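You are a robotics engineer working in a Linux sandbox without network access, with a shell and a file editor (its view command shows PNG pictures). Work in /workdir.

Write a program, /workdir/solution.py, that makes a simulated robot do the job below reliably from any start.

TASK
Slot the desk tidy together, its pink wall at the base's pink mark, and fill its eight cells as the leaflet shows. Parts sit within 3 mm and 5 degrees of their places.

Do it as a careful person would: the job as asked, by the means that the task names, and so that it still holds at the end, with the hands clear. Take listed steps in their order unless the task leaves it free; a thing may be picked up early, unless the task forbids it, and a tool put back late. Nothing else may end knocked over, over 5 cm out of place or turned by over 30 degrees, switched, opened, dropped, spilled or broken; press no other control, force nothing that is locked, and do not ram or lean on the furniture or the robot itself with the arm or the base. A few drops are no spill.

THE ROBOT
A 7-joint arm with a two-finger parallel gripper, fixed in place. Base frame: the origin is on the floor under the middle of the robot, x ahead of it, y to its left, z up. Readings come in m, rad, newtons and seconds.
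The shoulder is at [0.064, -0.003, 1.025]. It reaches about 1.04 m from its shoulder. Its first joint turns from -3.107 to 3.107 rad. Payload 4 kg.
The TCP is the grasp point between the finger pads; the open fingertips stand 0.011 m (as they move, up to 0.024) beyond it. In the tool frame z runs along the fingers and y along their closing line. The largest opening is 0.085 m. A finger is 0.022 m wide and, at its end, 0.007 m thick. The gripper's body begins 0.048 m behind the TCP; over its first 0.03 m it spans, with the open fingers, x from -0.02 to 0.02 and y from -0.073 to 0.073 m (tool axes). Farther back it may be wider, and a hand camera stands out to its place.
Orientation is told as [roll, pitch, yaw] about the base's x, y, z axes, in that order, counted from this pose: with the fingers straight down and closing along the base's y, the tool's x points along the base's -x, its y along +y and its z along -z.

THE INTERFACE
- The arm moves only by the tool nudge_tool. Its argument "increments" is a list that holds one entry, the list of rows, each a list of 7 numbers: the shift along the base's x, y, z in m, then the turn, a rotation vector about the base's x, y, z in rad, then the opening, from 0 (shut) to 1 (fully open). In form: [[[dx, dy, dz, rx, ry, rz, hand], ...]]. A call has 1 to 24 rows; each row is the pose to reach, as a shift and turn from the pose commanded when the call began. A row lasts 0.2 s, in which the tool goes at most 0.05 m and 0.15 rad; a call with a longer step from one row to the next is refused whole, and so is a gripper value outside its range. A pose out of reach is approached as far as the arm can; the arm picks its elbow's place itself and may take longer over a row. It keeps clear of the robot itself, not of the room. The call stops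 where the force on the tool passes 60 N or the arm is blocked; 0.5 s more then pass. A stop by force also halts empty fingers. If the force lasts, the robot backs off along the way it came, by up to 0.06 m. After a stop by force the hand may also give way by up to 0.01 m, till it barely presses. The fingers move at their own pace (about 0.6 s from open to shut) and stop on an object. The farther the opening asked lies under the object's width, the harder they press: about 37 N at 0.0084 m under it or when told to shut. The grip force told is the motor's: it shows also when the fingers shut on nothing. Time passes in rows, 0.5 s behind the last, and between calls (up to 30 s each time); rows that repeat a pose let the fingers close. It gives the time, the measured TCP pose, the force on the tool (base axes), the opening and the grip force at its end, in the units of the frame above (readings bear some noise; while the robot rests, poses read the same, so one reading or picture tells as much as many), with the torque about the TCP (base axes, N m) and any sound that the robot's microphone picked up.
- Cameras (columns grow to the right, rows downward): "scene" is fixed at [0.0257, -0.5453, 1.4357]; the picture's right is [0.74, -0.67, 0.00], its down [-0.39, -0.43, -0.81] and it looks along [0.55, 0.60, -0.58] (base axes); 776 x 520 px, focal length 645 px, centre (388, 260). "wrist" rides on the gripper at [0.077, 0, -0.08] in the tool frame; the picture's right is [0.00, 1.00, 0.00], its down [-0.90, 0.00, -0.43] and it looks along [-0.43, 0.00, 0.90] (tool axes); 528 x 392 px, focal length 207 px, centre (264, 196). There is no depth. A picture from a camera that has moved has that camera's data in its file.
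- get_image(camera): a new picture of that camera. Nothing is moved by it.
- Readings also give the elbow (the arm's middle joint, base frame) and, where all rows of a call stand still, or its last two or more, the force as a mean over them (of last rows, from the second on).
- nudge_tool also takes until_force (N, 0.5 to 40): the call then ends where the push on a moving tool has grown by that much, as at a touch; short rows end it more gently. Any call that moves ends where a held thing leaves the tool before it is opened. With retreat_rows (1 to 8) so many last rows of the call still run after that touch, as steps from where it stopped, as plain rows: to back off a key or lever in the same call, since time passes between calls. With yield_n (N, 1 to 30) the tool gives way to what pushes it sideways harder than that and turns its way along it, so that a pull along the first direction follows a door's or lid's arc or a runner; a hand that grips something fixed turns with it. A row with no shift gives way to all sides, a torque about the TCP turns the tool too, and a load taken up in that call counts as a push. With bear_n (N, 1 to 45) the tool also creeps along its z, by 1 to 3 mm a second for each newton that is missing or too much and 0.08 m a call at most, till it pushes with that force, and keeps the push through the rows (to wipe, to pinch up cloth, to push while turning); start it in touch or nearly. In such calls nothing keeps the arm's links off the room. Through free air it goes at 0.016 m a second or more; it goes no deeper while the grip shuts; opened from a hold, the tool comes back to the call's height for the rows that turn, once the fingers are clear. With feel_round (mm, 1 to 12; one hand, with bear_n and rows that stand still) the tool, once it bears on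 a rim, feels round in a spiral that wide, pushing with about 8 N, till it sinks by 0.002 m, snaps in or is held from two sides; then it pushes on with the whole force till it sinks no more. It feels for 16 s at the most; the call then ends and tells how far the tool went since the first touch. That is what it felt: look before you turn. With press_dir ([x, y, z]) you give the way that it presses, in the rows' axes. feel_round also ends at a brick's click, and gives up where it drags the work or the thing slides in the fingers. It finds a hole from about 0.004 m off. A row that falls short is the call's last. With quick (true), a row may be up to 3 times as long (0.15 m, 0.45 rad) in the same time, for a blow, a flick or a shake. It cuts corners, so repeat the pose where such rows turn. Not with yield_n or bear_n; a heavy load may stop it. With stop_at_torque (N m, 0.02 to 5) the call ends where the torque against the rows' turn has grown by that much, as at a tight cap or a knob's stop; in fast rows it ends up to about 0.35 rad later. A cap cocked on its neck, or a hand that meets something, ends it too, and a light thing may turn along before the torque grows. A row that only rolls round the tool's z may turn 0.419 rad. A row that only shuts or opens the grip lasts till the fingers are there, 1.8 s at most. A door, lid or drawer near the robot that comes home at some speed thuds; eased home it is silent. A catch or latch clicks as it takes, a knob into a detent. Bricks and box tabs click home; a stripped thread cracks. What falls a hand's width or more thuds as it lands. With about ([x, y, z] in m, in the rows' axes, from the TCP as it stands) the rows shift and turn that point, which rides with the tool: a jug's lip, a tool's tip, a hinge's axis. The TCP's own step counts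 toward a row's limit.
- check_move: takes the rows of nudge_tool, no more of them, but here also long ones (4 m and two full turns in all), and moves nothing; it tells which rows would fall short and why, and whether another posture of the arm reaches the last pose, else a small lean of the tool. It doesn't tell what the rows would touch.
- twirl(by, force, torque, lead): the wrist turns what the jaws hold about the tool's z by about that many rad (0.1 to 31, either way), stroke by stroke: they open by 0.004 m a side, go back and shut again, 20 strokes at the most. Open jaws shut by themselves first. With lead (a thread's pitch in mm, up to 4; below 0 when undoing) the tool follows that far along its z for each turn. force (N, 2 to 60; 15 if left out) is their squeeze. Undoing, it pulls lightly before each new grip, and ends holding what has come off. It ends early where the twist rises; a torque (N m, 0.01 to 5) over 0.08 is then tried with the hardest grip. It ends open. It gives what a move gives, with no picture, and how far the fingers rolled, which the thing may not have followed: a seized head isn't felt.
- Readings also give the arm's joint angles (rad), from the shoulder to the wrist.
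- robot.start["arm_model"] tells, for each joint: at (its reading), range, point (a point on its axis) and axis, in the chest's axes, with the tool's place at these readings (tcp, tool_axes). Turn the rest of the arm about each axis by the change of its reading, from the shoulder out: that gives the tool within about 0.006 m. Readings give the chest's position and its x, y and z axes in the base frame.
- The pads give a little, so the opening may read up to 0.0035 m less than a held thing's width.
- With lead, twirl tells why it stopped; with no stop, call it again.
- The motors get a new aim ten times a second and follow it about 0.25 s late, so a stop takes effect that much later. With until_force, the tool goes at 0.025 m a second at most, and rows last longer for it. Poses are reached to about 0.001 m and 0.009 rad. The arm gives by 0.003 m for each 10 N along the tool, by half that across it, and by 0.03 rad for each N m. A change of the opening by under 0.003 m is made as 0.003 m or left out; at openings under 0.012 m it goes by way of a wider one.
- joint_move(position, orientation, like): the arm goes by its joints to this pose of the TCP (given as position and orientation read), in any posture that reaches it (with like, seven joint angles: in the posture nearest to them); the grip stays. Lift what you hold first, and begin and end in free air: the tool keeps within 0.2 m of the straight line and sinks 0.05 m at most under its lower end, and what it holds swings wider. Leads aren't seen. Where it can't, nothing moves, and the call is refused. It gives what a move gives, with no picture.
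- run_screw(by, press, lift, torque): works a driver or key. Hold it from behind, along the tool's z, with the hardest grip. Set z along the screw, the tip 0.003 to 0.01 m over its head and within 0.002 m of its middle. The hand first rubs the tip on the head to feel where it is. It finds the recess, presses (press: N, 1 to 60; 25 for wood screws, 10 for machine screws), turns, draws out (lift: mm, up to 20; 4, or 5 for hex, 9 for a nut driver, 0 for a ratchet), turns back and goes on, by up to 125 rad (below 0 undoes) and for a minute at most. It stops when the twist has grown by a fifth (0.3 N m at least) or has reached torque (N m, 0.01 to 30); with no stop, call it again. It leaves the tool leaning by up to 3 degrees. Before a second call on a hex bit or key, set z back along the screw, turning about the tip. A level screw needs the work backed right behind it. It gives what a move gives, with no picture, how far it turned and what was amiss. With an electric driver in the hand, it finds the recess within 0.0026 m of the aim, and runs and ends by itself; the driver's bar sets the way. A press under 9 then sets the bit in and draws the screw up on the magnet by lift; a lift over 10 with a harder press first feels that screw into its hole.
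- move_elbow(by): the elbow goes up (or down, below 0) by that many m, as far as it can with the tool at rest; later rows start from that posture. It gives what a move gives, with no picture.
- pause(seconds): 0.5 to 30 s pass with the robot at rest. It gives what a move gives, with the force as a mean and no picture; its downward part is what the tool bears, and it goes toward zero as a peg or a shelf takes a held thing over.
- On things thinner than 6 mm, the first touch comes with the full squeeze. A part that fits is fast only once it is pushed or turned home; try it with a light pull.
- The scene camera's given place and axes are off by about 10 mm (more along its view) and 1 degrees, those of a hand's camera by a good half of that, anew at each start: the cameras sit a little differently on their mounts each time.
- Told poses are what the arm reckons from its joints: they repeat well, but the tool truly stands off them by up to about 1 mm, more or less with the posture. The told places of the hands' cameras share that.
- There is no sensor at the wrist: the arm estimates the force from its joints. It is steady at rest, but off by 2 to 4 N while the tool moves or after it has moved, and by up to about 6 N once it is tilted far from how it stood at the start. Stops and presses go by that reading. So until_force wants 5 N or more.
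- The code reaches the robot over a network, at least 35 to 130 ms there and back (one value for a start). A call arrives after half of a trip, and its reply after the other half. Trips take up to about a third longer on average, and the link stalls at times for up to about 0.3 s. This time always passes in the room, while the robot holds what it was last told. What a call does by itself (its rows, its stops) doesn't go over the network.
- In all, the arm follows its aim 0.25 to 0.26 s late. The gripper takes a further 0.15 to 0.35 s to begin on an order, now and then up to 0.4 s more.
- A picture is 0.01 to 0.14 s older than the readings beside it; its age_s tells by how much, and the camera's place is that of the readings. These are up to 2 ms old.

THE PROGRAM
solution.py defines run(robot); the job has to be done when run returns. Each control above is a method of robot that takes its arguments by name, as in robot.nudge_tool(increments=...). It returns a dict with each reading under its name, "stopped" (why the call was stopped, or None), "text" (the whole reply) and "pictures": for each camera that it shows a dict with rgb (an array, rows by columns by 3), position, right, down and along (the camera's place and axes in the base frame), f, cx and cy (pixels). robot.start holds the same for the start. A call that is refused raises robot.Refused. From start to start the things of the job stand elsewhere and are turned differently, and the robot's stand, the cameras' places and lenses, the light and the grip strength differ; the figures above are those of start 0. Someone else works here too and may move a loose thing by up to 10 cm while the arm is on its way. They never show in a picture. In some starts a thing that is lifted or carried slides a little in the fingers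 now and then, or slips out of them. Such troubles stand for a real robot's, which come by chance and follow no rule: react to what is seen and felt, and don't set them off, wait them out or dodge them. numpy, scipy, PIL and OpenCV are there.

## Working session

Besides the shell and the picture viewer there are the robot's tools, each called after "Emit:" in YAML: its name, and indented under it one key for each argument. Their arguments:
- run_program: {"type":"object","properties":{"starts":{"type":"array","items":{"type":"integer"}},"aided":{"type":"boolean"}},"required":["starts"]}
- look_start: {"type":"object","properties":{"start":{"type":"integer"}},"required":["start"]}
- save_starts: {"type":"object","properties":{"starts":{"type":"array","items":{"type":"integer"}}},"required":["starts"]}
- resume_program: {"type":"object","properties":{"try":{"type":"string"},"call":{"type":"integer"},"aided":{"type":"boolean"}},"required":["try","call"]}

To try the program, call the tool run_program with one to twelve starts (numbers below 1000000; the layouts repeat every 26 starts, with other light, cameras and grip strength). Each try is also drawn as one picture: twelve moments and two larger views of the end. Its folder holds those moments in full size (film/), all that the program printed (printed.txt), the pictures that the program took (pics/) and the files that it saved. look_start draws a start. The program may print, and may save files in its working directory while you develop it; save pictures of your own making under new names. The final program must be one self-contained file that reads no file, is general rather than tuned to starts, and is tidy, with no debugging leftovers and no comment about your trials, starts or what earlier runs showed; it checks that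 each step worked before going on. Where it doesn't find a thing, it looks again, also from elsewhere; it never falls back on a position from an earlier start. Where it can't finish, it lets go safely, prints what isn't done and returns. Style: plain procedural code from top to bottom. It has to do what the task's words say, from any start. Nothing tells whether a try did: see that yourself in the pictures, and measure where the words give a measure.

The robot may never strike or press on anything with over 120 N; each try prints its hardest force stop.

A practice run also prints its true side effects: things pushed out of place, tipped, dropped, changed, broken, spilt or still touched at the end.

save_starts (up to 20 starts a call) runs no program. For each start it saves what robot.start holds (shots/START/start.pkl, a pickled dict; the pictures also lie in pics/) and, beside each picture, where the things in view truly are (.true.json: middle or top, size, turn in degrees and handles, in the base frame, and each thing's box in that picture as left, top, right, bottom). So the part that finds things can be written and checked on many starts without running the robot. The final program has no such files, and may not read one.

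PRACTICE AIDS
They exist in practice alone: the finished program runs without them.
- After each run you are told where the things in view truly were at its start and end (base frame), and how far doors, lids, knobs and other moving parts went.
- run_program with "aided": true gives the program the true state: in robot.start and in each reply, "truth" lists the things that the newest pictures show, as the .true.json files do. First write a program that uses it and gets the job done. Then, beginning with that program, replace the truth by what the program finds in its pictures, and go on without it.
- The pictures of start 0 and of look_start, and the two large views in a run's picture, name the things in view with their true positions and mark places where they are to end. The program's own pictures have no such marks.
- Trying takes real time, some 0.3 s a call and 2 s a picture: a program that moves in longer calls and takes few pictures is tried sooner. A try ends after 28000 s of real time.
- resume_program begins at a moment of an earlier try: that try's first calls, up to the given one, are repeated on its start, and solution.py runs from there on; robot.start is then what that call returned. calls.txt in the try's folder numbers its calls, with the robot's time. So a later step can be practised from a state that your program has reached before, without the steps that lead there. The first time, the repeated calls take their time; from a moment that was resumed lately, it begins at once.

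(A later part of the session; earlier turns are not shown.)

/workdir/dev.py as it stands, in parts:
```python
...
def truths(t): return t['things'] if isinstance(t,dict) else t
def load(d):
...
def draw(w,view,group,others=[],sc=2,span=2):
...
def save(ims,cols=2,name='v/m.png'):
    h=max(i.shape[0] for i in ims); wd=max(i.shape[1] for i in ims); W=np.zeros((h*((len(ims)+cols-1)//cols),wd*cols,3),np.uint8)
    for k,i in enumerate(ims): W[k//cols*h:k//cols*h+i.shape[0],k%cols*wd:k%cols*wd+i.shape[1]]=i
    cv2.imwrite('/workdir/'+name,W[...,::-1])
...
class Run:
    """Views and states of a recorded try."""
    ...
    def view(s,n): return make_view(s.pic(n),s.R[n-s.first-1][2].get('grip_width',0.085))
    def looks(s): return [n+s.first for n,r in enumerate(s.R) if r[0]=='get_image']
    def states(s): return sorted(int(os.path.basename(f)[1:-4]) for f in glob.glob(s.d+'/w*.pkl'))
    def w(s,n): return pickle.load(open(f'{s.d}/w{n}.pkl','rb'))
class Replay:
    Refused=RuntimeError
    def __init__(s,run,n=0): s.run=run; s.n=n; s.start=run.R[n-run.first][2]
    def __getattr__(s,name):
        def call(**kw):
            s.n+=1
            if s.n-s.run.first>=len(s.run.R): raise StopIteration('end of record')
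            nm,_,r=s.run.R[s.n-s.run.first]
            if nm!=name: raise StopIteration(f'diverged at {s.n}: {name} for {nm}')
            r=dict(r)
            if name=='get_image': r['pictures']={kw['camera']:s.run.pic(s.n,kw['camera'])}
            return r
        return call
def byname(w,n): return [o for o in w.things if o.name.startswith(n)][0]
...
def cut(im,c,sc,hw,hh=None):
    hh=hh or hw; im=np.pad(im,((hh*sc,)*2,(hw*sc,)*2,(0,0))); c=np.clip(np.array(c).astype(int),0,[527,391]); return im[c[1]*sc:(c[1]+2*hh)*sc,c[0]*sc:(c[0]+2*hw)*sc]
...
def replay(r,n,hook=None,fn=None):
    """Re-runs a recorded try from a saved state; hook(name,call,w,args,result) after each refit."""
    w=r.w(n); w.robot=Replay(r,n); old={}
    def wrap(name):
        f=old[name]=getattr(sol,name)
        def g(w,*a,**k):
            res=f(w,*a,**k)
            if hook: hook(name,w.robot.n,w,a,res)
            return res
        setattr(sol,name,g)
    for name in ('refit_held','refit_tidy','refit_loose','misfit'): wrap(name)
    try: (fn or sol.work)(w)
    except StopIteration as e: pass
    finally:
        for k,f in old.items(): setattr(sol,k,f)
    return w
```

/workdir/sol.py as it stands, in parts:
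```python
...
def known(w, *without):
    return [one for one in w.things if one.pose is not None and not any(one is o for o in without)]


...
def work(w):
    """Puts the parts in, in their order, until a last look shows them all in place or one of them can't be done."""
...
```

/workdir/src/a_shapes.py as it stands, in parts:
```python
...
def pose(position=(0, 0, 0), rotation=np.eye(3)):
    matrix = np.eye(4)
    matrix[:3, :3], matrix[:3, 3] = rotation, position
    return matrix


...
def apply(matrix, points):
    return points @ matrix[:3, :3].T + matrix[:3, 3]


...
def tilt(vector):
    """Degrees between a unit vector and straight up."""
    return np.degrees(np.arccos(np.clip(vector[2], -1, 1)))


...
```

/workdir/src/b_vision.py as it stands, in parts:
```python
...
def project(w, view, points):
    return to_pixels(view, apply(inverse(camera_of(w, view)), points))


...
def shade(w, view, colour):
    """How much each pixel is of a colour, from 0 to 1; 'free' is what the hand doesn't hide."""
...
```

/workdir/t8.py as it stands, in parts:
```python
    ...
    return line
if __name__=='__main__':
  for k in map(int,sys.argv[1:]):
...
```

```bash
cd /workdir; sed 's/  */ /g' runs/022_start2/log.txt | grep -E 'calibrate|tidy|misfit' | cut -c1-120 | awk 'NR<=14' ; echo; sed 's/  */ /g' runs/022_start7/log.txt | awk '$1>=98 && $1<=112 || $1>=203 && $1<=212' | cut -c1-200; echo;  sed 's/  */ /g' runs/022_start0/log.txt | grep -v 'drive True' | awk '$1>=406 && $1<=594' | grep -E 'pick|held|misfit|SETB|loose' | cut -c1-170 | head -50
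```

```text
 25 calibrate 12 0.82 [584.6 110.8 761.3] 0.1
 34 tidy 0.74 [-0.6 0.2 0. 0. ]
 36 tidy 0.68 [ 0.1 -0.4 -0. -0.2]
 38 tidy 0.65 [ 0.3 0. -0. 0.2]
 48 tidy 0.68 [-0.9 -0. -0. -0.1]
 48 misfit pink wall 0.17 [ 0.5 -0. 0.3 -0.1 -0.1 -0.1] err[-0.3 1. 1.2] tilt 0.1/0 yaw 90.1/-90.0
 57 tidy 0.67 [-0. 0.4 -0. 0. ]
 59 tidy 0.69 [ 0.1 -0.1 -0. 0. ]
 61 tidy 0.63 [ 0.1 -0.1 -0. -0. ]
 71 tidy 0.84 [-1.4 0.2 -0. -0.1]
 71 misfit yellow wall 0.1 [ 0.2 0.1 0.2 0.3 0.2 -0. ] err[-0.6 0.3 1. ] tilt 0.4/0 yaw 90.1/-90.0
 80 tidy 0.71 [-0. 0.2 -0. 0. ]
 82 tidy 0.7 [ 0.3 -0.2 -0. 0. ]
 84 tidy 0.79 [ 0.1 -0.1 0. 0. ]

 99 loose cross wall 1 0.87 [-0.2 0.1 -0. 0. -0.1 0.1] err[-1.3 -1.1 1. ] tilt 0.1/0 yaw -0.1/-90.0
 100 drive True touch 9 miss [ 0.2 -0.4 0.1] [0.2 0. 0.2] F [-0.6 1.5 1. ] w 0.026
 101 grip True 0.006 18.6
 103 held 0.6 [-1.5 -0. 0.3 0. 0. 0. ] err[-4.1 -1. 37.3] tilt 0.2/20 yaw -0.0/-90.0
 103 tidy 0.82 [-0.3 -0.3 -0. -0.1]
 104 STOP stopped in row 3: the force on the tool changed by as much as was asked; the commanded pose now lies on the row's line, as far along as the tool got
 104 drive False touch 9 miss [ 3.7 -0.1 8. ] [ 0. 0.7 -0.2] F [ 0.1 -0.4 0.4] w 0.006
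 104 SETBACK the arm stopped short
 104 RECOVER
 106 ASIDE
 109 held 0.17 [-0.2 -0. 0.3 -0. 0. 0. ] err[-0.4 -0.6 34.8] tilt 0.2/14 yaw -90.3/180.0
 110 STOP stopped in row 17: the force on the tool changed by as much as was asked; the commanded pose now lies on the row's line, as far along as the tool got
 110 drive False touch 7 miss [ 0.6 -0.1 34. ] [-0.2 0.1 0.3] F [0.2 0.7 0.3] w 0.006
 111 == ADVANCE cross wall 1 t 214.6 cpu 26
 111 pick cross wall 1 at [ 542. -174. 745.9] grip [21. 0. 56.2] lean 0 spin -90 open 0.026 seat
 203 tidy 0.78 [ 0.3 -0.2 0. -0.1]
 203 inspect cross wall 4 0.41
 203 misfit cross wall 4 0.11 [ 0.2 -0. 0.4 -0. -0. -0.1] err[-0.1 -1.4 0.8] tilt 0.1/0 yaw -0.3/-90.0
 203 == ADVANCE cross wall 5 t 364.1 cpu 30
 203 pick cross wall 5 at [ 709. -276. 746.5] grip [21. 0. 56.2] lean 10 spin 0 open 0.026 seat
 206 loose cross wall 5 0.71 [ 0.5 -0.2 -0. 0.2 0. 0.1] err[-0.5 -1.2 1. ] tilt 0.0/0 yaw -0.1/-90.0
 208 loose cross wall 5 0.81 [-0.4 0.1 -0.2 0. -0.1 -0. ] err[-0.9 -1. 0.8] tilt 0.1/0 yaw -0.1/-90.0
 209 drive True touch 9 miss [ 0.2 0.3 -0. ] [-0.1 -0.1 -0. ] F [1.3 0.7 0. ] w 0.0264
 210 grip True 0.006 18.5
 211 STOP stopped in row 7: the held thing left the tool; the commanded pose is now the measured one
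 211 SETBACK the cross wall 5 slipped out of the fingers
 211 RECOVER

 406 loose yellow pot 0.49 [ 0.4 -0. -0.1 0. 0. -0.7] err[ 0.3 0.3 -0.2] tilt 0.0/0 yaw 39.3/111.0
 408 loose yellow pot 0.45 [-0.4 0.1 -0.7 0. 0. -0.5] err[-0. 0.1 -0.9] tilt 0.0/0 yaw 38.9/111.0
 412 held 0.32 [ 0.1 0.1 -0.1 0. 0. 0. ] err[-0.9 -0.3 -1.2] tilt 0.1/1 yaw 50.6/123.0
 414 held 0.36 [-6.9 0.1 -1.9 0. 5.2 -0. ] err[-2.8 -2.5 -3.4] tilt 5.2/1 yaw 50.5/123.0
 422 misfit yellow pot 1.21 [ 3.4 0. -2. 0.3 2.1 0.1] err[-1.7 -0.8 -2.1] tilt 2.1/0 yaw 50.5/122.0
 422 pick teal stick at [615.7 368.5 744.4] grip [ 0. 0. 73.5] lean 0 spin 36 open 0.053 [542. 386. 745.9]
 425 loose teal stick 0.48 [-1.1 0.4 -1. 0. 0. 0.3] err[-1.4 0.2 -2.5] tilt 0.0/0 yaw 36.2/123.0
 427 loose teal stick 0.57 [-0.4 -0.4 -0.2 0. 0. 0.9] err[-1.5 -0.3 -2.8] tilt 0.0/0 yaw 37.2/123.0
 431 held 0.62 [-0.5 0.1 2.4 0. 2.5 0. ] err[-1.2 -0.4 -0.3] tilt 2.5/0 yaw 30.0/116.0
 433 pick teal stick at [542. 386. 745.9] grip [ 0. 0. 73.5] lean 0 spin 40 open 0.053 [542. 386. 745.9]
 436 loose teal stick 0.41 [ 1.3 -1.4 -1. 0. 0. 0.2] err[-0. -0.2 -1.1] tilt 0.0/0 yaw 40.2/116.0
 438 loose teal stick 0.54 [-0.7 -0.1 -0.9 0. 0. -1.4] err[-0.5 -0.7 -2. ] tilt 0.0/0 yaw 38.8/116.0
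 442 held 0.62 [-0.7 0.1 -1.6 0. 1.7 -0. ] err[-0.3 -0. -0.1] tilt 2.0/0 yaw 30.1/110.0
 454 misfit yellow pot 1.96 [ 3.6 4.5 -1.6 1.2 0.2 1.9] err[-0.3 1. -1.7] tilt 1.2/0 yaw 2.3/122.0
 454 pick teal stick at [542. 386. 745.9] grip [ 0. 0. 73.5] lean 0 spin 40 open 0.053 [542. 386. 745.9]
 457 loose teal stick 0.44 [ 1.7 0.2 -0.6 0. 0. -1.1] err[ 0.2 0.2 -0.8] tilt 0.0/0 yaw 38.9/110.0
 459 loose teal stick 0.54 [-0.9 -0. -0.9 0. 0. -2.4] err[-0.5 -0.4 -1.7] tilt 0.0/0 yaw 36.5/110.0
 463 held 0.61 [ 0.1 0.1 0. 0. 0. -0. ] err[-0.9 -0.4 -1.2] tilt 0.2/1 yaw 30.1/104.0
 465 pick teal stick at [542. 386. 745.9] grip [ 0. 0. 73.5] lean 0 spin 40 open 0.053 [542. 386. 745.9]
 468 loose teal stick 0.49 [ 1.1 -0.4 -0.9 -0. 0. -0.7] err[ 0.1 0.4 -1.1] tilt 0.0/0 yaw 39.3/104.0
 470 loose teal stick 0.57 [-0.7 0.1 -0.8 0. 0. -1.4] err[-0.5 -0. -1.9] tilt 0.0/0 yaw 37.9/104.0
 474 held 0.57 [ 0.3 0.2 -0.2 0.1 0. 0. ] err[-1.1 0.6 -1.1] tilt 0.2/1 yaw 30.0/95.0
 476 pick teal stick at [542. 386. 745.9] grip [ 0. 0. 73.5] lean 0 spin 40 open 0.053 [542. 386. 745.9]
 479 loose teal stick 0.52 [-0.4 0.5 -1.2 0. 0. 0.7] err[-0.6 0.1 -1.3] tilt 0.0/0 yaw 40.7/95.0
 481 loose teal stick 0.6 [-0.6 -0. -0.5 0. 0. -1.3] err[-1. -0.3 -1.9] tilt 0.0/0 yaw 39.3/95.0
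 485 held 0.6 [-0.2 0.1 0.2 0. 0. 0. ] err[-1.1 -0.8 -1. ] tilt 0.4/0 yaw 30.2/86.0
 487 pick teal stick at [542. 386. 745.9] grip [ 0. 0. 73.5] lean 0 spin 40 open 0.053 [542. 386. 745.9]
 490 loose teal stick 0.52 [ 0.5 -0.1 -0.9 0. 0. -1.6] err[-0.5 0.3 -1. ] tilt 0.0/0 yaw 38.4/86.0
 492 loose teal stick 0.59 [-0.9 0. -0.5 0. 0. -2.6] err[-1.3 -0.3 -1.5] tilt 0.0/0 yaw 35.8/86.0
 496 held 0.6 [ 0. 0.1 0. 0. 0. -0. ] err[-1. -0.1 -1.2] tilt 0.2/1 yaw 30.1/80.0
 508 misfit yellow pot 1.75 [-1.7 -4.9 -0.8 -0. -0. 1.1] err[-0.3 0.4 -0.8] tilt 0.0/0 yaw 156.6/122.0
 508 pick teal stick at [542. 386. 745.9] grip [ 0. 0. 73.5] lean 0 spin 40 open 0.053 [542. 386. 745.9]
 511 loose teal stick 0.49 [ 0.7 -0.5 -1. -0. 0. -1.1] err[-0.2 0. -1.1] tilt 0.0/0 yaw 38.9/80.0
 513 loose teal stick 0.55 [-0.6 0. -0.8 0. 0. -3.5] err[-0.6 -0.3 -1.9] tilt 0.0/0 yaw 35.4/80.0
 517 held 0.59 [ 0.1 0.1 0.1 0. 0. -0. ] err[-1. 0. -1.9] tilt 0.5/0 yaw 30.1/75.0
 519 pick teal stick at [542. 386. 745.9] grip [ 0. 0. 73.5] lean 0 spin 40 open 0.053 [542. 386. 745.9]
 522 loose teal stick 0.47 [ 0.1 0.3 -1.2 0. 0. 0.9] err[-1.1 0.3 -1.4] tilt 0.0/0 yaw 40.9/75.0
 524 loose teal stick 0.57 [-0.6 -0. -0.7 0. 0. -0.4] err[-1.4 -0.1 -2. ] tilt 0.0/0 yaw 40.6/75.0
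 528 held 0.58 [-0. 0.1 0.1 0. 0. 0. ] err[-0.9 -0.8 -1.6] tilt 0.2/0 yaw 30.3/64.0
 530 pick teal stick at [542. 386. 745.9] grip [ 0. 0. 73.5] lean 0 spin 40 open 0.053 [542. 386. 745.9]
 533 loose teal stick 0.49 [ 0.1 0.3 -1.2 0. 0. -1. ] err[-1.1 0.3 -1.4] tilt 0.0/0 yaw 39.0/64.0
 535 loose teal stick 0.6 [-0.4 0.1 -0.9 0. 0. -1.9] err[-1.5 0.1 -2.2] tilt 0.0/0 yaw 37.1/64.0
 539 held 0.56 [-0. 0.1 0.1 0. 0. -0. ] err[-1. -0.8 -1.8] tilt 0.2/0 yaw 30.3/57.0
 541 pick teal stick at [542. 386. 745.9] grip [ 0. 0. 73.5] lean 0 spin 40 open 0.053 [542. 386. 745.9]
 544 loose teal stick 0.49 [ 0.1 -5.3 -0.9 0. 0. -0.1] err[-0.5 0. -1. ] tilt 0.0/0 yaw 39.9/57.0
 546 loose teal stick 0.58 [-0.9 -0.3 -1. -0. 0. -1.2] err[-1. -0.7 -2. ] tilt 0.0/0 yaw 38.7/57.0
 550 held 0.58 [ 0.1 0.1 0. 0. 0. -0. ] err[-0.8 -0.5 -1.6] tilt 0.3/0 yaw 30.2/41.0
 562 misfit yellow pot 3.98 [ 6.1 10.2 1.3 10.8 -12.8 0.7] err[ 7.6 -0.4 1.3] tilt 16.8/0 yaw -45.0/122.0
 562 pick teal stick at [542. 386. 745.9] grip [ 0. 0. 73.5] lean 0 spin 40 open 0.053 [542. 386. 745.9]
 565 loose teal stick 0.52 [ 0.1 0.4 -1.1 0. 0. 0.1] err[-1.2 0.4 -1.3] tilt 0.0/0 yaw 40.1/41.0
```

```bash
cd /workdir; sed 's/  */ /g' runs/022_start2/log.txt | awk '$1>=186 && $1<=197' | cut -c1-200; python - <<'EOF'
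from dev import *
for d,n0,n1,key in (('runs/022_start2',180,205,'pink wall'),):
    r=Run(d)
    for n in range(n0,n1):
        x=r.R[n]; T=truths(x[2].get('truth',[]))
        print(n,x[0],np.array(x[2].get('position',[0])),x[2].get('grip_width'),[t['centre'] for t in T if key in t['name']], [(t['centre'],t['tilt']) for t in T if 'cross' in t['name'] and t['centre'][2]>0.8])
EOF
```

```text
 186 tidy 0.74 [ 0.5 -0.1 0. 0.1]
 186 inspect cross wall 4 0.38
 186 misfit cross wall 4 0.23 [ 0.5 0.3 0.6 -0. -0.2 -0.2] err[-1. 0.8 1.5] tilt 0.2/0 yaw -0.1/-90.0
 186 == ADVANCE cross wall 5 t 320.0 cpu 31
 186 pick cross wall 5 at [ 660.3 -273.7 746.9] grip [21. 0. 56.2] lean 0 spin 0 open 0.026 seat
 189 loose cross wall 5 0.85 [-0. -0.2 0. 0.2 -0.1 0.1] err[0.2 1.1 1.5] tilt 0.0/0 yaw 0.0/-90.0
 191 loose cross wall 5 0.87 [-0.1 0. 0.2 -0. -0. 0. ] err[0.1 1.2 1.7] tilt 0.1/0 yaw 0.1/-90.0
 192 drive True touch 9 miss [ 0. 0.1 -0.3] [0.1 0.2 0.1] F [-0.2 -0.3 0.6] w 0.026
 193 grip True 0.006 43.6
 195 held 0.04 [ 0. -0. 0. 0. 0. 0.] err[-26.5 1.5 39.7] tilt 0.4/52 yaw 0.1/-90.0
 195 SETBACK the cross wall 5 has shifted in the fingers
 195 RECOVER
 197 ASIDE
180 nudge_tool [0.6  0.16 0.82] 0.006 [[0.534, 0.111, 0.776]] []
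181 nudge_tool [0.6  0.16 0.82] 0.0159 [[0.534, 0.111, 0.776]] []
182 nudge_tool [0.6  0.16 0.9 ] 0.0159 [[0.534, 0.111, 0.776]] []
183 nudge_tool [0.6  0.16 0.9 ] 0.0848 [[0.534, 0.111, 0.776]] []
184 get_image [0] None [[0.534, 0.111, 0.776]] []
185 nudge_tool [0.58 0.12 0.92] 0.0848 [[0.534, 0.111, 0.776]] []
186 get_image [0] None [[0.534, 0.111, 0.776]] []
187 nudge_tool [0.58 0.12 0.92] 0.0848 [[0.534, 0.111, 0.776]] []
188 nudge_tool [ 0.68 -0.27  0.9 ] 0.026 [[0.534, 0.111, 0.776]] []
189 get_image [0] None [[0.534, 0.111, 0.776]] []
190 nudge_tool [ 0.68 -0.27  0.85] 0.026 [[0.534, 0.111, 0.776]] []
191 get_image [0] None [[0.534, 0.111, 0.776]] []
192 nudge_tool [ 0.68 -0.27  0.8 ] 0.026 [[0.534, 0.111, 0.776]] []
193 nudge_tool [ 0.68 -0.27  0.8 ] 0.006 [[0.534, 0.111, 0.776]] []
194 nudge_tool [0.6  0.06 0.93] 0.006 [[0.53, 0.161, 0.777]] [([0.608, 0.061, 0.869], 52)]
195 get_image [0] None [[0.53, 0.161, 0.777]] [([0.608, 0.061, 0.869], 52)]
196 nudge_tool [0.6  0.06 1.01] 0.006 [[0.53, 0.161, 0.776]] [([0.607, 0.063, 0.949], 52)]
197 joint_move [0.52 0.1  1.08] 0.006 [[0.53, 0.161, 0.776]] [([0.524, 0.099, 1.018], 52)]
198 nudge_tool [0.46 0.13 1.  ] 0.006 [[0.53, 0.161, 0.776]] [([0.459, 0.131, 0.941], 51)]
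199 nudge_tool [0.46 0.13 0.88] 0.006 [[0.53, 0.161, 0.776]] [([0.458, 0.131, 0.821], 52)]
200 get_image [0] None [[0.53, 0.161, 0.776]] [([0.458, 0.131, 0.821], 52)]
201 nudge_tool [0.46 0.13 0.87] 0.006 [[0.53, 0.161, 0.776]] [([0.459, 0.131, 0.812], 52)]
202 nudge_tool [0.46 0.13 1.01] 0.006 [[0.53, 0.161, 0.776]] [([0.458, 0.131, 0.95], 52)]
203 joint_move [0.52 0.1  1.08] 0.006 [[0.53, 0.161, 0.776]] [([0.524, 0.099, 1.017], 51)]
204 nudge_tool [0.46 0.13 1.  ] 0.006 [[0.53, 0.161, 0.776]] [([0.459, 0.132, 0.941], 51)]
```

View /workdir/runs/022_start0/film.png

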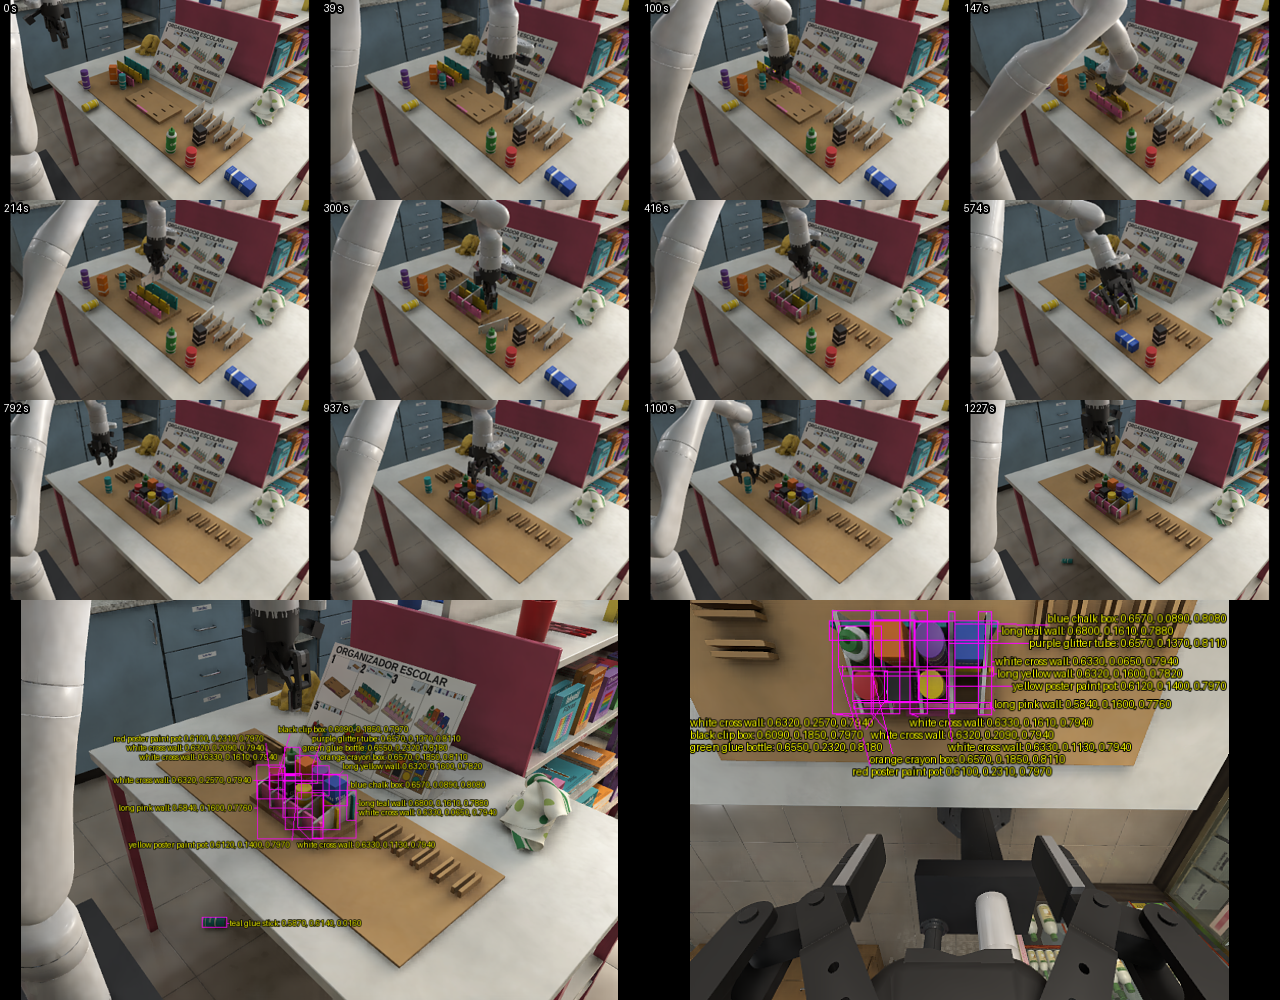

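```bash
cd /workdir; cat > q12.py <<'EOF'
from dev import *
def grab(d,calls):
    r=Run(d); out=[]
    for n in calls:
        s=max(k for k in r.states() if k<n)
        def hook(name,k,w,a,res):
            if k==n and name in('refit_held',):
                v=a[0]; o=w.held
                im=cv2.resize(np.clip(shade(w,v,'rgb'),0,255).astype(np.uint8),None,fx=3,fy=3,interpolation=cv2.INTER_CUBIC)
                c=project(w,v,apply(o.pose,o.middle)); c[0]=264
                a_=cut(im,c,3,42,75); b=cut(draw(w,v,[o],known(w,o),sc=3),c,3,42,75)
                out.append(np.hstack([a_,b])); raise StopIteration
        replay(r,s,hook)
    return out
if __name__=='__main__':
    save(grab('runs/022_start0',(380,412,414))+grab('runs/022_start4',(373,))+grab('runs/022_start7',(103,))+grab('runs/022_start2',(151,)),3)
EOF
python q12.py
```

```text
Setback: generator raised StopIteration.
Setback: generator raised StopIteration.
Setback: generator raised StopIteration.
Setback: the arm stopped short.
Setback: the arm stopped short.
Setback: generator raised StopIteration.
Setback: the arm stopped short.
Setback: the arm stopped short.
Setback: generator raised StopIteration.
Setback: the arm stopped short.
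Setback: generator raised StopIteration.
```

View /workdir/v/m.png

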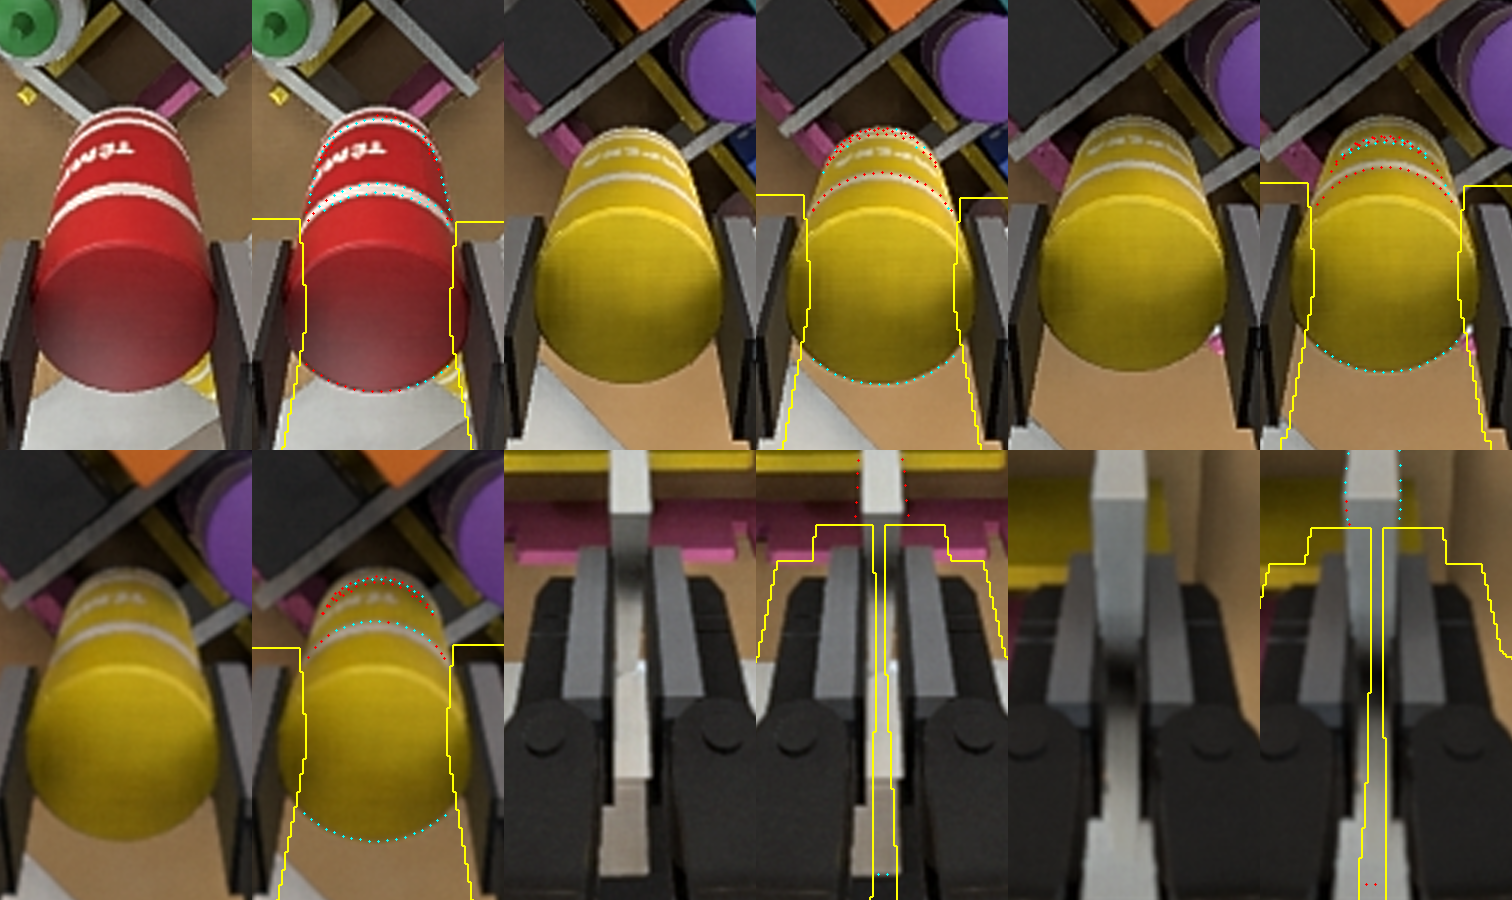

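```bash
cd /workdir; sed -i 's/^    Refused=RuntimeError/    Refused=KeyError/; s/raise StopIteration/raise Halt/; s/except StopIteration as e/except Halt as e/; s/^class Replay:/class Halt(Exception): pass\nclass Replay:/' dev.py; sed -i 's/raise StopIteration/raise Halt/' q12.py; python - <<'EOF'
from dev import *
r=Run('runs/022_start7'); w=r.w(213); L=[n for n in r.looks() if 213<n<=223]
ims=[np.clip(shade(w,r.view(n),'rgb'),0,255).astype(np.uint8) for n in L]
r=Run('runs/022_start4'); s=max(k for k in r.states() if k<289); w=r.w(s); o=byname(w,'black')
for n in (289,291):
    v=r.view(n); ims.append(np.maximum(draw(w,v,[o],known(w,o),sc=1),(shade(w,v,'black')[...,None]*(0,0,160)).astype(np.uint8)))
save(ims,3)
EOF
```

```text
(no output)
```

View /workdir/v/m.png

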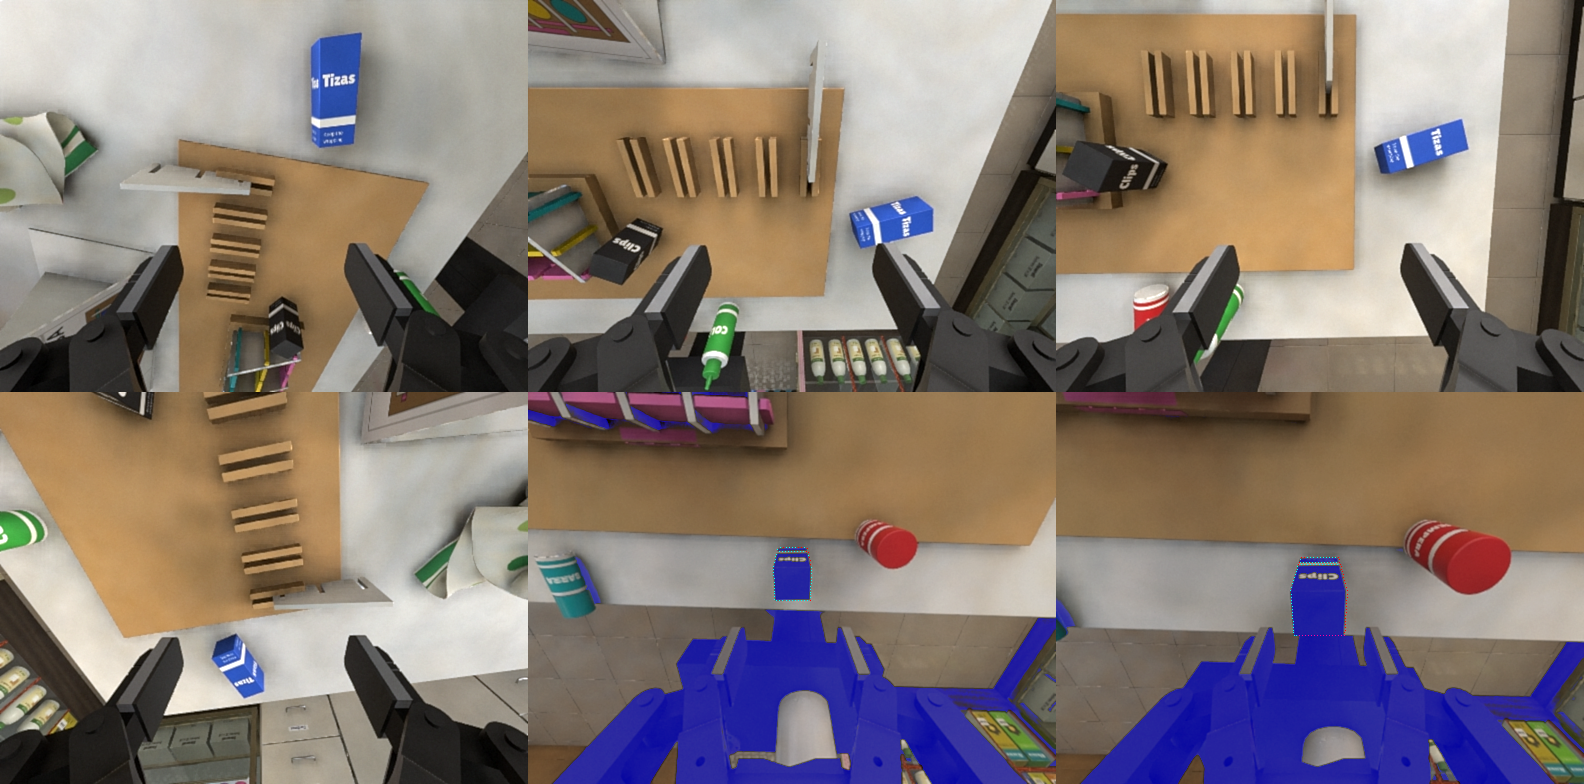

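```bash
cd /workdir; cat > snap.py <<'EOF'
"""snap.py RUNPREFIX: replays aided runs with the code that ran them and stores the inputs of each vision step."""
from dev import *
import io,contextlib
def snap(d):
    r=Run(d); out=[]; S=r.states(); old={}
    ol=old['look']=sol.look
    def lk(w): v=ol(w); v.n=w.robot.n; return v
    sol.look=lk
    def wrap(name):
        f=old[name]=getattr(sol,name)
        def g(w,*a,**k):
            rb,w.robot=w.robot,None; rp,w.reply=w.reply,None
            V=a[0] if isinstance(a[0],list) else [a[0]]
            if hasattr(V[-1],'n'): out.append(dict(d=d,kind=name,n=rb.n,views=[v.n for v in V],blob=pickle.dumps((w,a[1:])),T=truths(r.R[rb.n][2].get('truth',[]))))
            w.robot,w.reply=rb,rp
            return f(w,*a,**k)
        setattr(sol,name,g)
    for n in ('refit_held','refit_loose','refit_tidy','inspect','locate'): wrap(n)
    w=r.w(S[0]); w.robot=Replay(r,S[0])
    try:
        with contextlib.redirect_stdout(io.StringIO()): sol.work(w)
    except Halt as e: print(e)
    for k,f in old.items(): setattr(sol,k,f)
    print(d,len(out),w.robot.n,len(r.R)); pickle.dump(out,open(d+'/snaps.pkl','wb'))
RUNS={}
def snaps(prefixes,kind):
    for d in sorted(sum([glob.glob(f'runs/{p}*') for p in prefixes],[])):
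        if not os.path.exists(d+'/snaps.pkl'): continue
        r=Run(d)
        for s in pickle.load(open(d+'/snaps.pkl','rb')):
            if s['kind']==kind:
                w,a=pickle.loads(s['blob']); s=SimpleNamespace(**s); s.w,s.a=w,a; s.get=lambda s=s,r=r:[r.view(n) for n in s.views]; s.tag=d[5:8]+'/'+d.split('start')[1]+':'+str(s.n); yield s
def terr(one,T):
    c=apply(one.pose,one.middle)
    T=[t for t in T if (('cross' in t['name']) if one.kind == 'cross' else one.colour in t['name'].split()[:2] and ('wall' in t['name']) == (one.kind == 'long'))]
    if not T: return np.full(4,np.nan)
    t=min(T,key=lambda t:np.linalg.norm(c-t['centre'])); return np.r_[(c-t['centre'])*1000,tilt(one.pose[:3,2])-t['tilt']]
if __name__=='__main__':
    for d in sorted(sum([glob.glob(f'runs/{p}*') for p in sys.argv[1:]],[])): snap(d)
EOF
(python snap.py 022_start0 022_start2 & python snap.py 022_start4 022_start7; wait); ls -la runs/022*/snaps.pkl; cp -r src src_v2
```

```text
runs/022_start4 175 434 437
runs/022_start7 129 467 470
-rw-r--r-- 1 agent agent 48037187 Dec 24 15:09 runs/022_start4/snaps.pkl
-rw-r--r-- 1 agent agent 35444304 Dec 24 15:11 runs/022_start7/snaps.pklTraceback (most recent call last):
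  File "/workdir/snap.py", line 2, in <module>
    from dev import *
  File "/workdir/dev.py", line 31, in <module>
    kit=make_items
        ^^^^^^^^^^
NameError: name 'make_items' is not defined
```

```bash
cd /workdir && ls && wc -l src/* && cat build.py && cat ed.py && cat tail.py
```

```text
build.py
cal.pkl
cal0.py
cal1.py
cal2.py
col.py
dev.py
ed.py
exp_lib.py
held.pkl
leaf.py
mont.py
o1.txt
o2.txt
pics
q1.py
q10.py
q11.py
q12.py
q2.py
q3.py
q4.py
q5.py
q6.py
q7.py
q8.py
q9.py
rect.py
runs
shots
snap.py
snaps.pkl
sol.py
solution.py
src
src_v1
src_v2
st.py
start0
t1.py
t2.py
t3.py
t4.py
t5.py
t6.py
t7.py
t8.py
tail.py
v
x_slip.py
x_tol.py
x_walls.py
  250 src/a_shapes.py
  486 src/b_vision.py
  256 src/c_plan.py
  113 src/d_motion.py
  209 src/e_find.py
  259 src/f_steps.py
 1573 total
import glob,sys,base64,os
src=''.join(open(f).read() for f in sorted(glob.glob('/workdir/src/*.py')))
open('/workdir/sol.py','w').write(src)
a=sys.argv[1:]
if a[:1]==['final']: open('/workdir/solution.py','w').write(src); sys.exit()
extra=''; res=None
for x in a:
    if x.endswith('.pkl'): res=(int(os.path.basename(x)[1:-4]),base64.b64encode(open(x,'rb').read()).decode())
    elif x.endswith('.py'): extra=open(x).read()
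open('/workdir/solution.py','w').write(src+f'\n_EXTRA={extra!r}\n_RESUME={res!r}\n'+open('/workdir/tail.py').read())
def sub(f,a,b,n=1):
    import glob
    f=glob.glob('/workdir/src/'+f+'*')[0] if len(f)==1 else '/workdir/'+f
    s=open(f).read(); assert s.count(a)>=1,(f,a); assert n!=1 or s.count(a)==1,('many',a); open(f,'w').write(s.replace(a,b))
def func(f,name,new):
    """replace a whole top-level function"""
    import glob,re
    f=glob.glob('/workdir/src/'+f+'*')[0]; s=open(f).read()
    m=re.search(r'^def '+name+r'\(.*?(?=\n\n\n|\n?\Z)',s,re.S|re.M); assert m,name
    new=new.strip('\n')
    open(f,'w').write(s[:m.start()]+new+s[m.end():] if new else s[:m.start()-3]+s[m.end():])


# ======== development wrapper
import pickle as _pk, time as _tm, traceback as _tb, sys as _sys
np.set_printoptions(suppress=True, precision=1, linewidth=200)
_L = []; _W = [None]; _S = dict(n=0, truth={}, rec=[], depth=0)
def _log(*a):
    _L.append(f"{_S['n']:4d} " + ' ' * _S['depth'] + ' '.join(str(x) for x in a))
class _Rec:
    def __init__(s, robot): s._r = robot; s.start = robot.start; s.Refused = robot.Refused; _S['rec'].append(('start', {}, s._strip(robot.start)))
    def _strip(s, r): return {k: ({c: {a: b for a, b in p.items() if a != 'rgb'} for c, p in v.items()} if k == 'pictures' else v) for k, v in r.items()}
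    def __getattr__(s, name):
        def call(**kw):
            try: r = getattr(s._r, name)(**kw)
            except Exception as e:
                _log('REFUSED', name, e); _S['rec'].append((name, kw, str(e))); raise
            _S['n'] += 1; _S['rec'].append((name, kw, s._strip(r)))
            t = r.get('truth')
            if t: _S['truth'] = t['things'] if isinstance(t, dict) else t
            if r.get('stopped'): _log('STOP', r['stopped'][:150])
            for l in r.get('text', '').split('\n'):
                if l.split(':')[0] not in r and not l.startswith('joints allow') and name == 'nudge_tool' and not r.get('stopped'): _log('TEXT', l[:170])
            return r
        return call
def _true(one):
    if one is None or one.pose is None or not _S['truth']: return ''
    c = apply(one.pose, one.middle)
    T = [t for t in _S['truth'] if (('cross' in t['name']) if one.kind == 'cross' else one.colour in t['name'].split()[:2] and ('wall' in t['name']) == (one.kind == 'long'))]
    if not T: return 'notruth'
    t = min(T, key=lambda t: np.linalg.norm(c - t['centre']))
    return f"err{(c - t['centre']) * 1000} tilt {tilt(one.pose[:3, 2]):.1f}/{t['tilt']} yaw {heading(one.pose[:, 0]):.1f}/{t['yaw']}"
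def _six(m): v = untwist(m); return np.r_[v[:3] * 1000, np.degrees(v[3:])]
def _wrap(name, pre=None, post=None):
    if name not in globals(): return
    f = globals()[name]
    def g(*a, **k):
        keep = pre(*a, **k) if pre else None
        _S['depth'] += 1
        try: r = f(*a, **k)
        except Setback as e:
            if getattr(e, 'said', 0) == 0: _log('SETBACK', e); e.said = 1
            raise
        finally: _S['depth'] -= 1
        if post: post(r, keep, *a, **k)
        return r
    globals()[name] = g
def _save(w):
    r, w.robot = w.robot, None
    try: _pk.dump(w, open(f"w{_S['n']}.pkl", 'wb'))
    finally: w.robot = r
def _adv(w, one): _W[0] = w; _save(w); _log('== ADVANCE', one.name, 't', w.reply['clock'], 'cpu', round(_tm.process_time()))
def _drv(r, k, w, way, touch=None, **kw):
    e = _six(inverse(way[-1]) @ measured(w)); d = (measured(w)[:3, 3] - way[-1][:3, 3]) * 1000
    if touch or not r or np.abs(e[:3]).max() > 1.5 or np.abs(e[3:]).max() > 0.8:
        _log('drive', r, 'touch', touch, 'miss', d, e[3:], 'F', np.array(w.reply['contact_force']), 'w', w.reply['grip_width'], *(['J', np.array(w.reply['joint angles'])] if not r and not touch else []))
def _pick(w, one, way):
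    g = way.grip.tool
    _log('pick', one.name, 'at', way.start[:3, 3] * 1000, 'grip', g[:3, 3] * 1000, 'lean', round(tilt(-g[:3, 2])), 'spin', round(np.degrees(to_numbers(way.start @ way.grip.reach)[5])), 'open', way.grip.opening, 'seat' if way.seating else way.goal[:3, 3] * 1000)
def _loc(r, k, w, *a, **kw):
    for o in k: _log('located', o.name, None if o.pose is None else apply(o.pose, o.middle) * 1000, _true(o))
def _mis(r, k, w, one):
    _log('misfit', one.name, round(r[0], 2), _six(inverse(r[1] @ pose(one.middle)) @ one.pose @ pose(one.middle)), _true(one))
_wrap('advance', _adv)
_wrap('drive', None, _drv)
_wrap('pick', _pick)
_wrap('recover', lambda w: _log('RECOVER'))
_wrap('put_aside', lambda w: _log('ASIDE'))
_wrap('survey', lambda w, one: _log('SURVEY', one.name))
_wrap('inspect_all', lambda w, p: (_save(w), _log('== INSPECT', len(p), 't', w.reply['clock'], 'cpu', round(_tm.process_time()))))
_wrap('locate', lambda w, *a, **k: [o for o in w.things if o.pose is None], _loc)
for _n in ('search', 'hunt'): _wrap(_n, None, lambda r, k, w, v, one, *a, _n=_n: _log(_n, one.name, sorted([round(float(x[0]), 2) for x in r])[::-1][:8]))
for _n in ('slot_long_wall', 'slot_cross_wall', 'fill_cell'): _wrap(_n, None, lambda r, k, w, seat, *a, _n=_n: _log('insert' if r else 'NOT IN', round(height_over(w, w.base.pose @ seat) * 1000, 1)))
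_wrap('calibrate', None, lambda r, k, w, v, *a: len(v) > 6 and _log('calibrate', len(v), round(r, 2), w.base.pose[:3, 3] * 1000, round(heading(w.base.pose[:, 0]), 2)))
_wrap('set_opening', None, lambda r, k, w, o, *a: (o == 0 or not r) and _log('grip', r, w.reply['grip_width'], w.reply['grasp_force']))
_wrap('refit_loose', lambda w, v, one: one.pose, lambda r, k, w, v, one: _log('loose', one.name, round(r, 2), _six(inverse(k) @ one.pose), _true(one)))
_wrap('refit_held', lambda w, *a: w.grip, lambda r, k, w, *a: _log('held', round(r, 2), _six(k @ inverse(w.grip)), _true(w.held)))
_wrap('refit_tidy', lambda w, *a: w.base.pose, lambda r, k, w, *a: _log('tidy', round(r, 2), _six(inverse(k) @ w.base.pose)[[0, 1, 2, 5]]))
_wrap('misfit', None, _mis)
_wrap('best_fit', None, lambda r, k, w, v, one, o, st, sl, *a: _sys._getframe(2).f_code.co_name == 'inspect' and _log('inspect', one.name, round(r, 2)))
_wrap('coverage', None, lambda r, k, w, v, one, *a: _sys._getframe(2).f_code.co_name in ('<listcomp>', 'notice_moved') and r[1] > 300 and r[0] < 0.5 and _log('LOWCOVER', one.name, round(r[0], 2), round(r[1])))
exec(_EXTRA)
_run = run
def run(robot):
    try:
        if _RESUME:
            w = _pk.loads(__import__('base64').b64decode(_RESUME[1])); _S['n'] = _RESUME[0]; w.robot = _Rec(robot); work(w); attempt(w, recover)
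        else: _run(_Rec(robot))
    except BaseException:
        _log(_tb.format_exc()); print("CRASH", _L[-1][-200:] if "SystemExit" not in _L[-1] else "")
    finally:
        open('log.txt', 'w').write('\n'.join(_L) + '\n'); _pk.dump(_S['rec'], open('rec.pkl', 'wb'))
```

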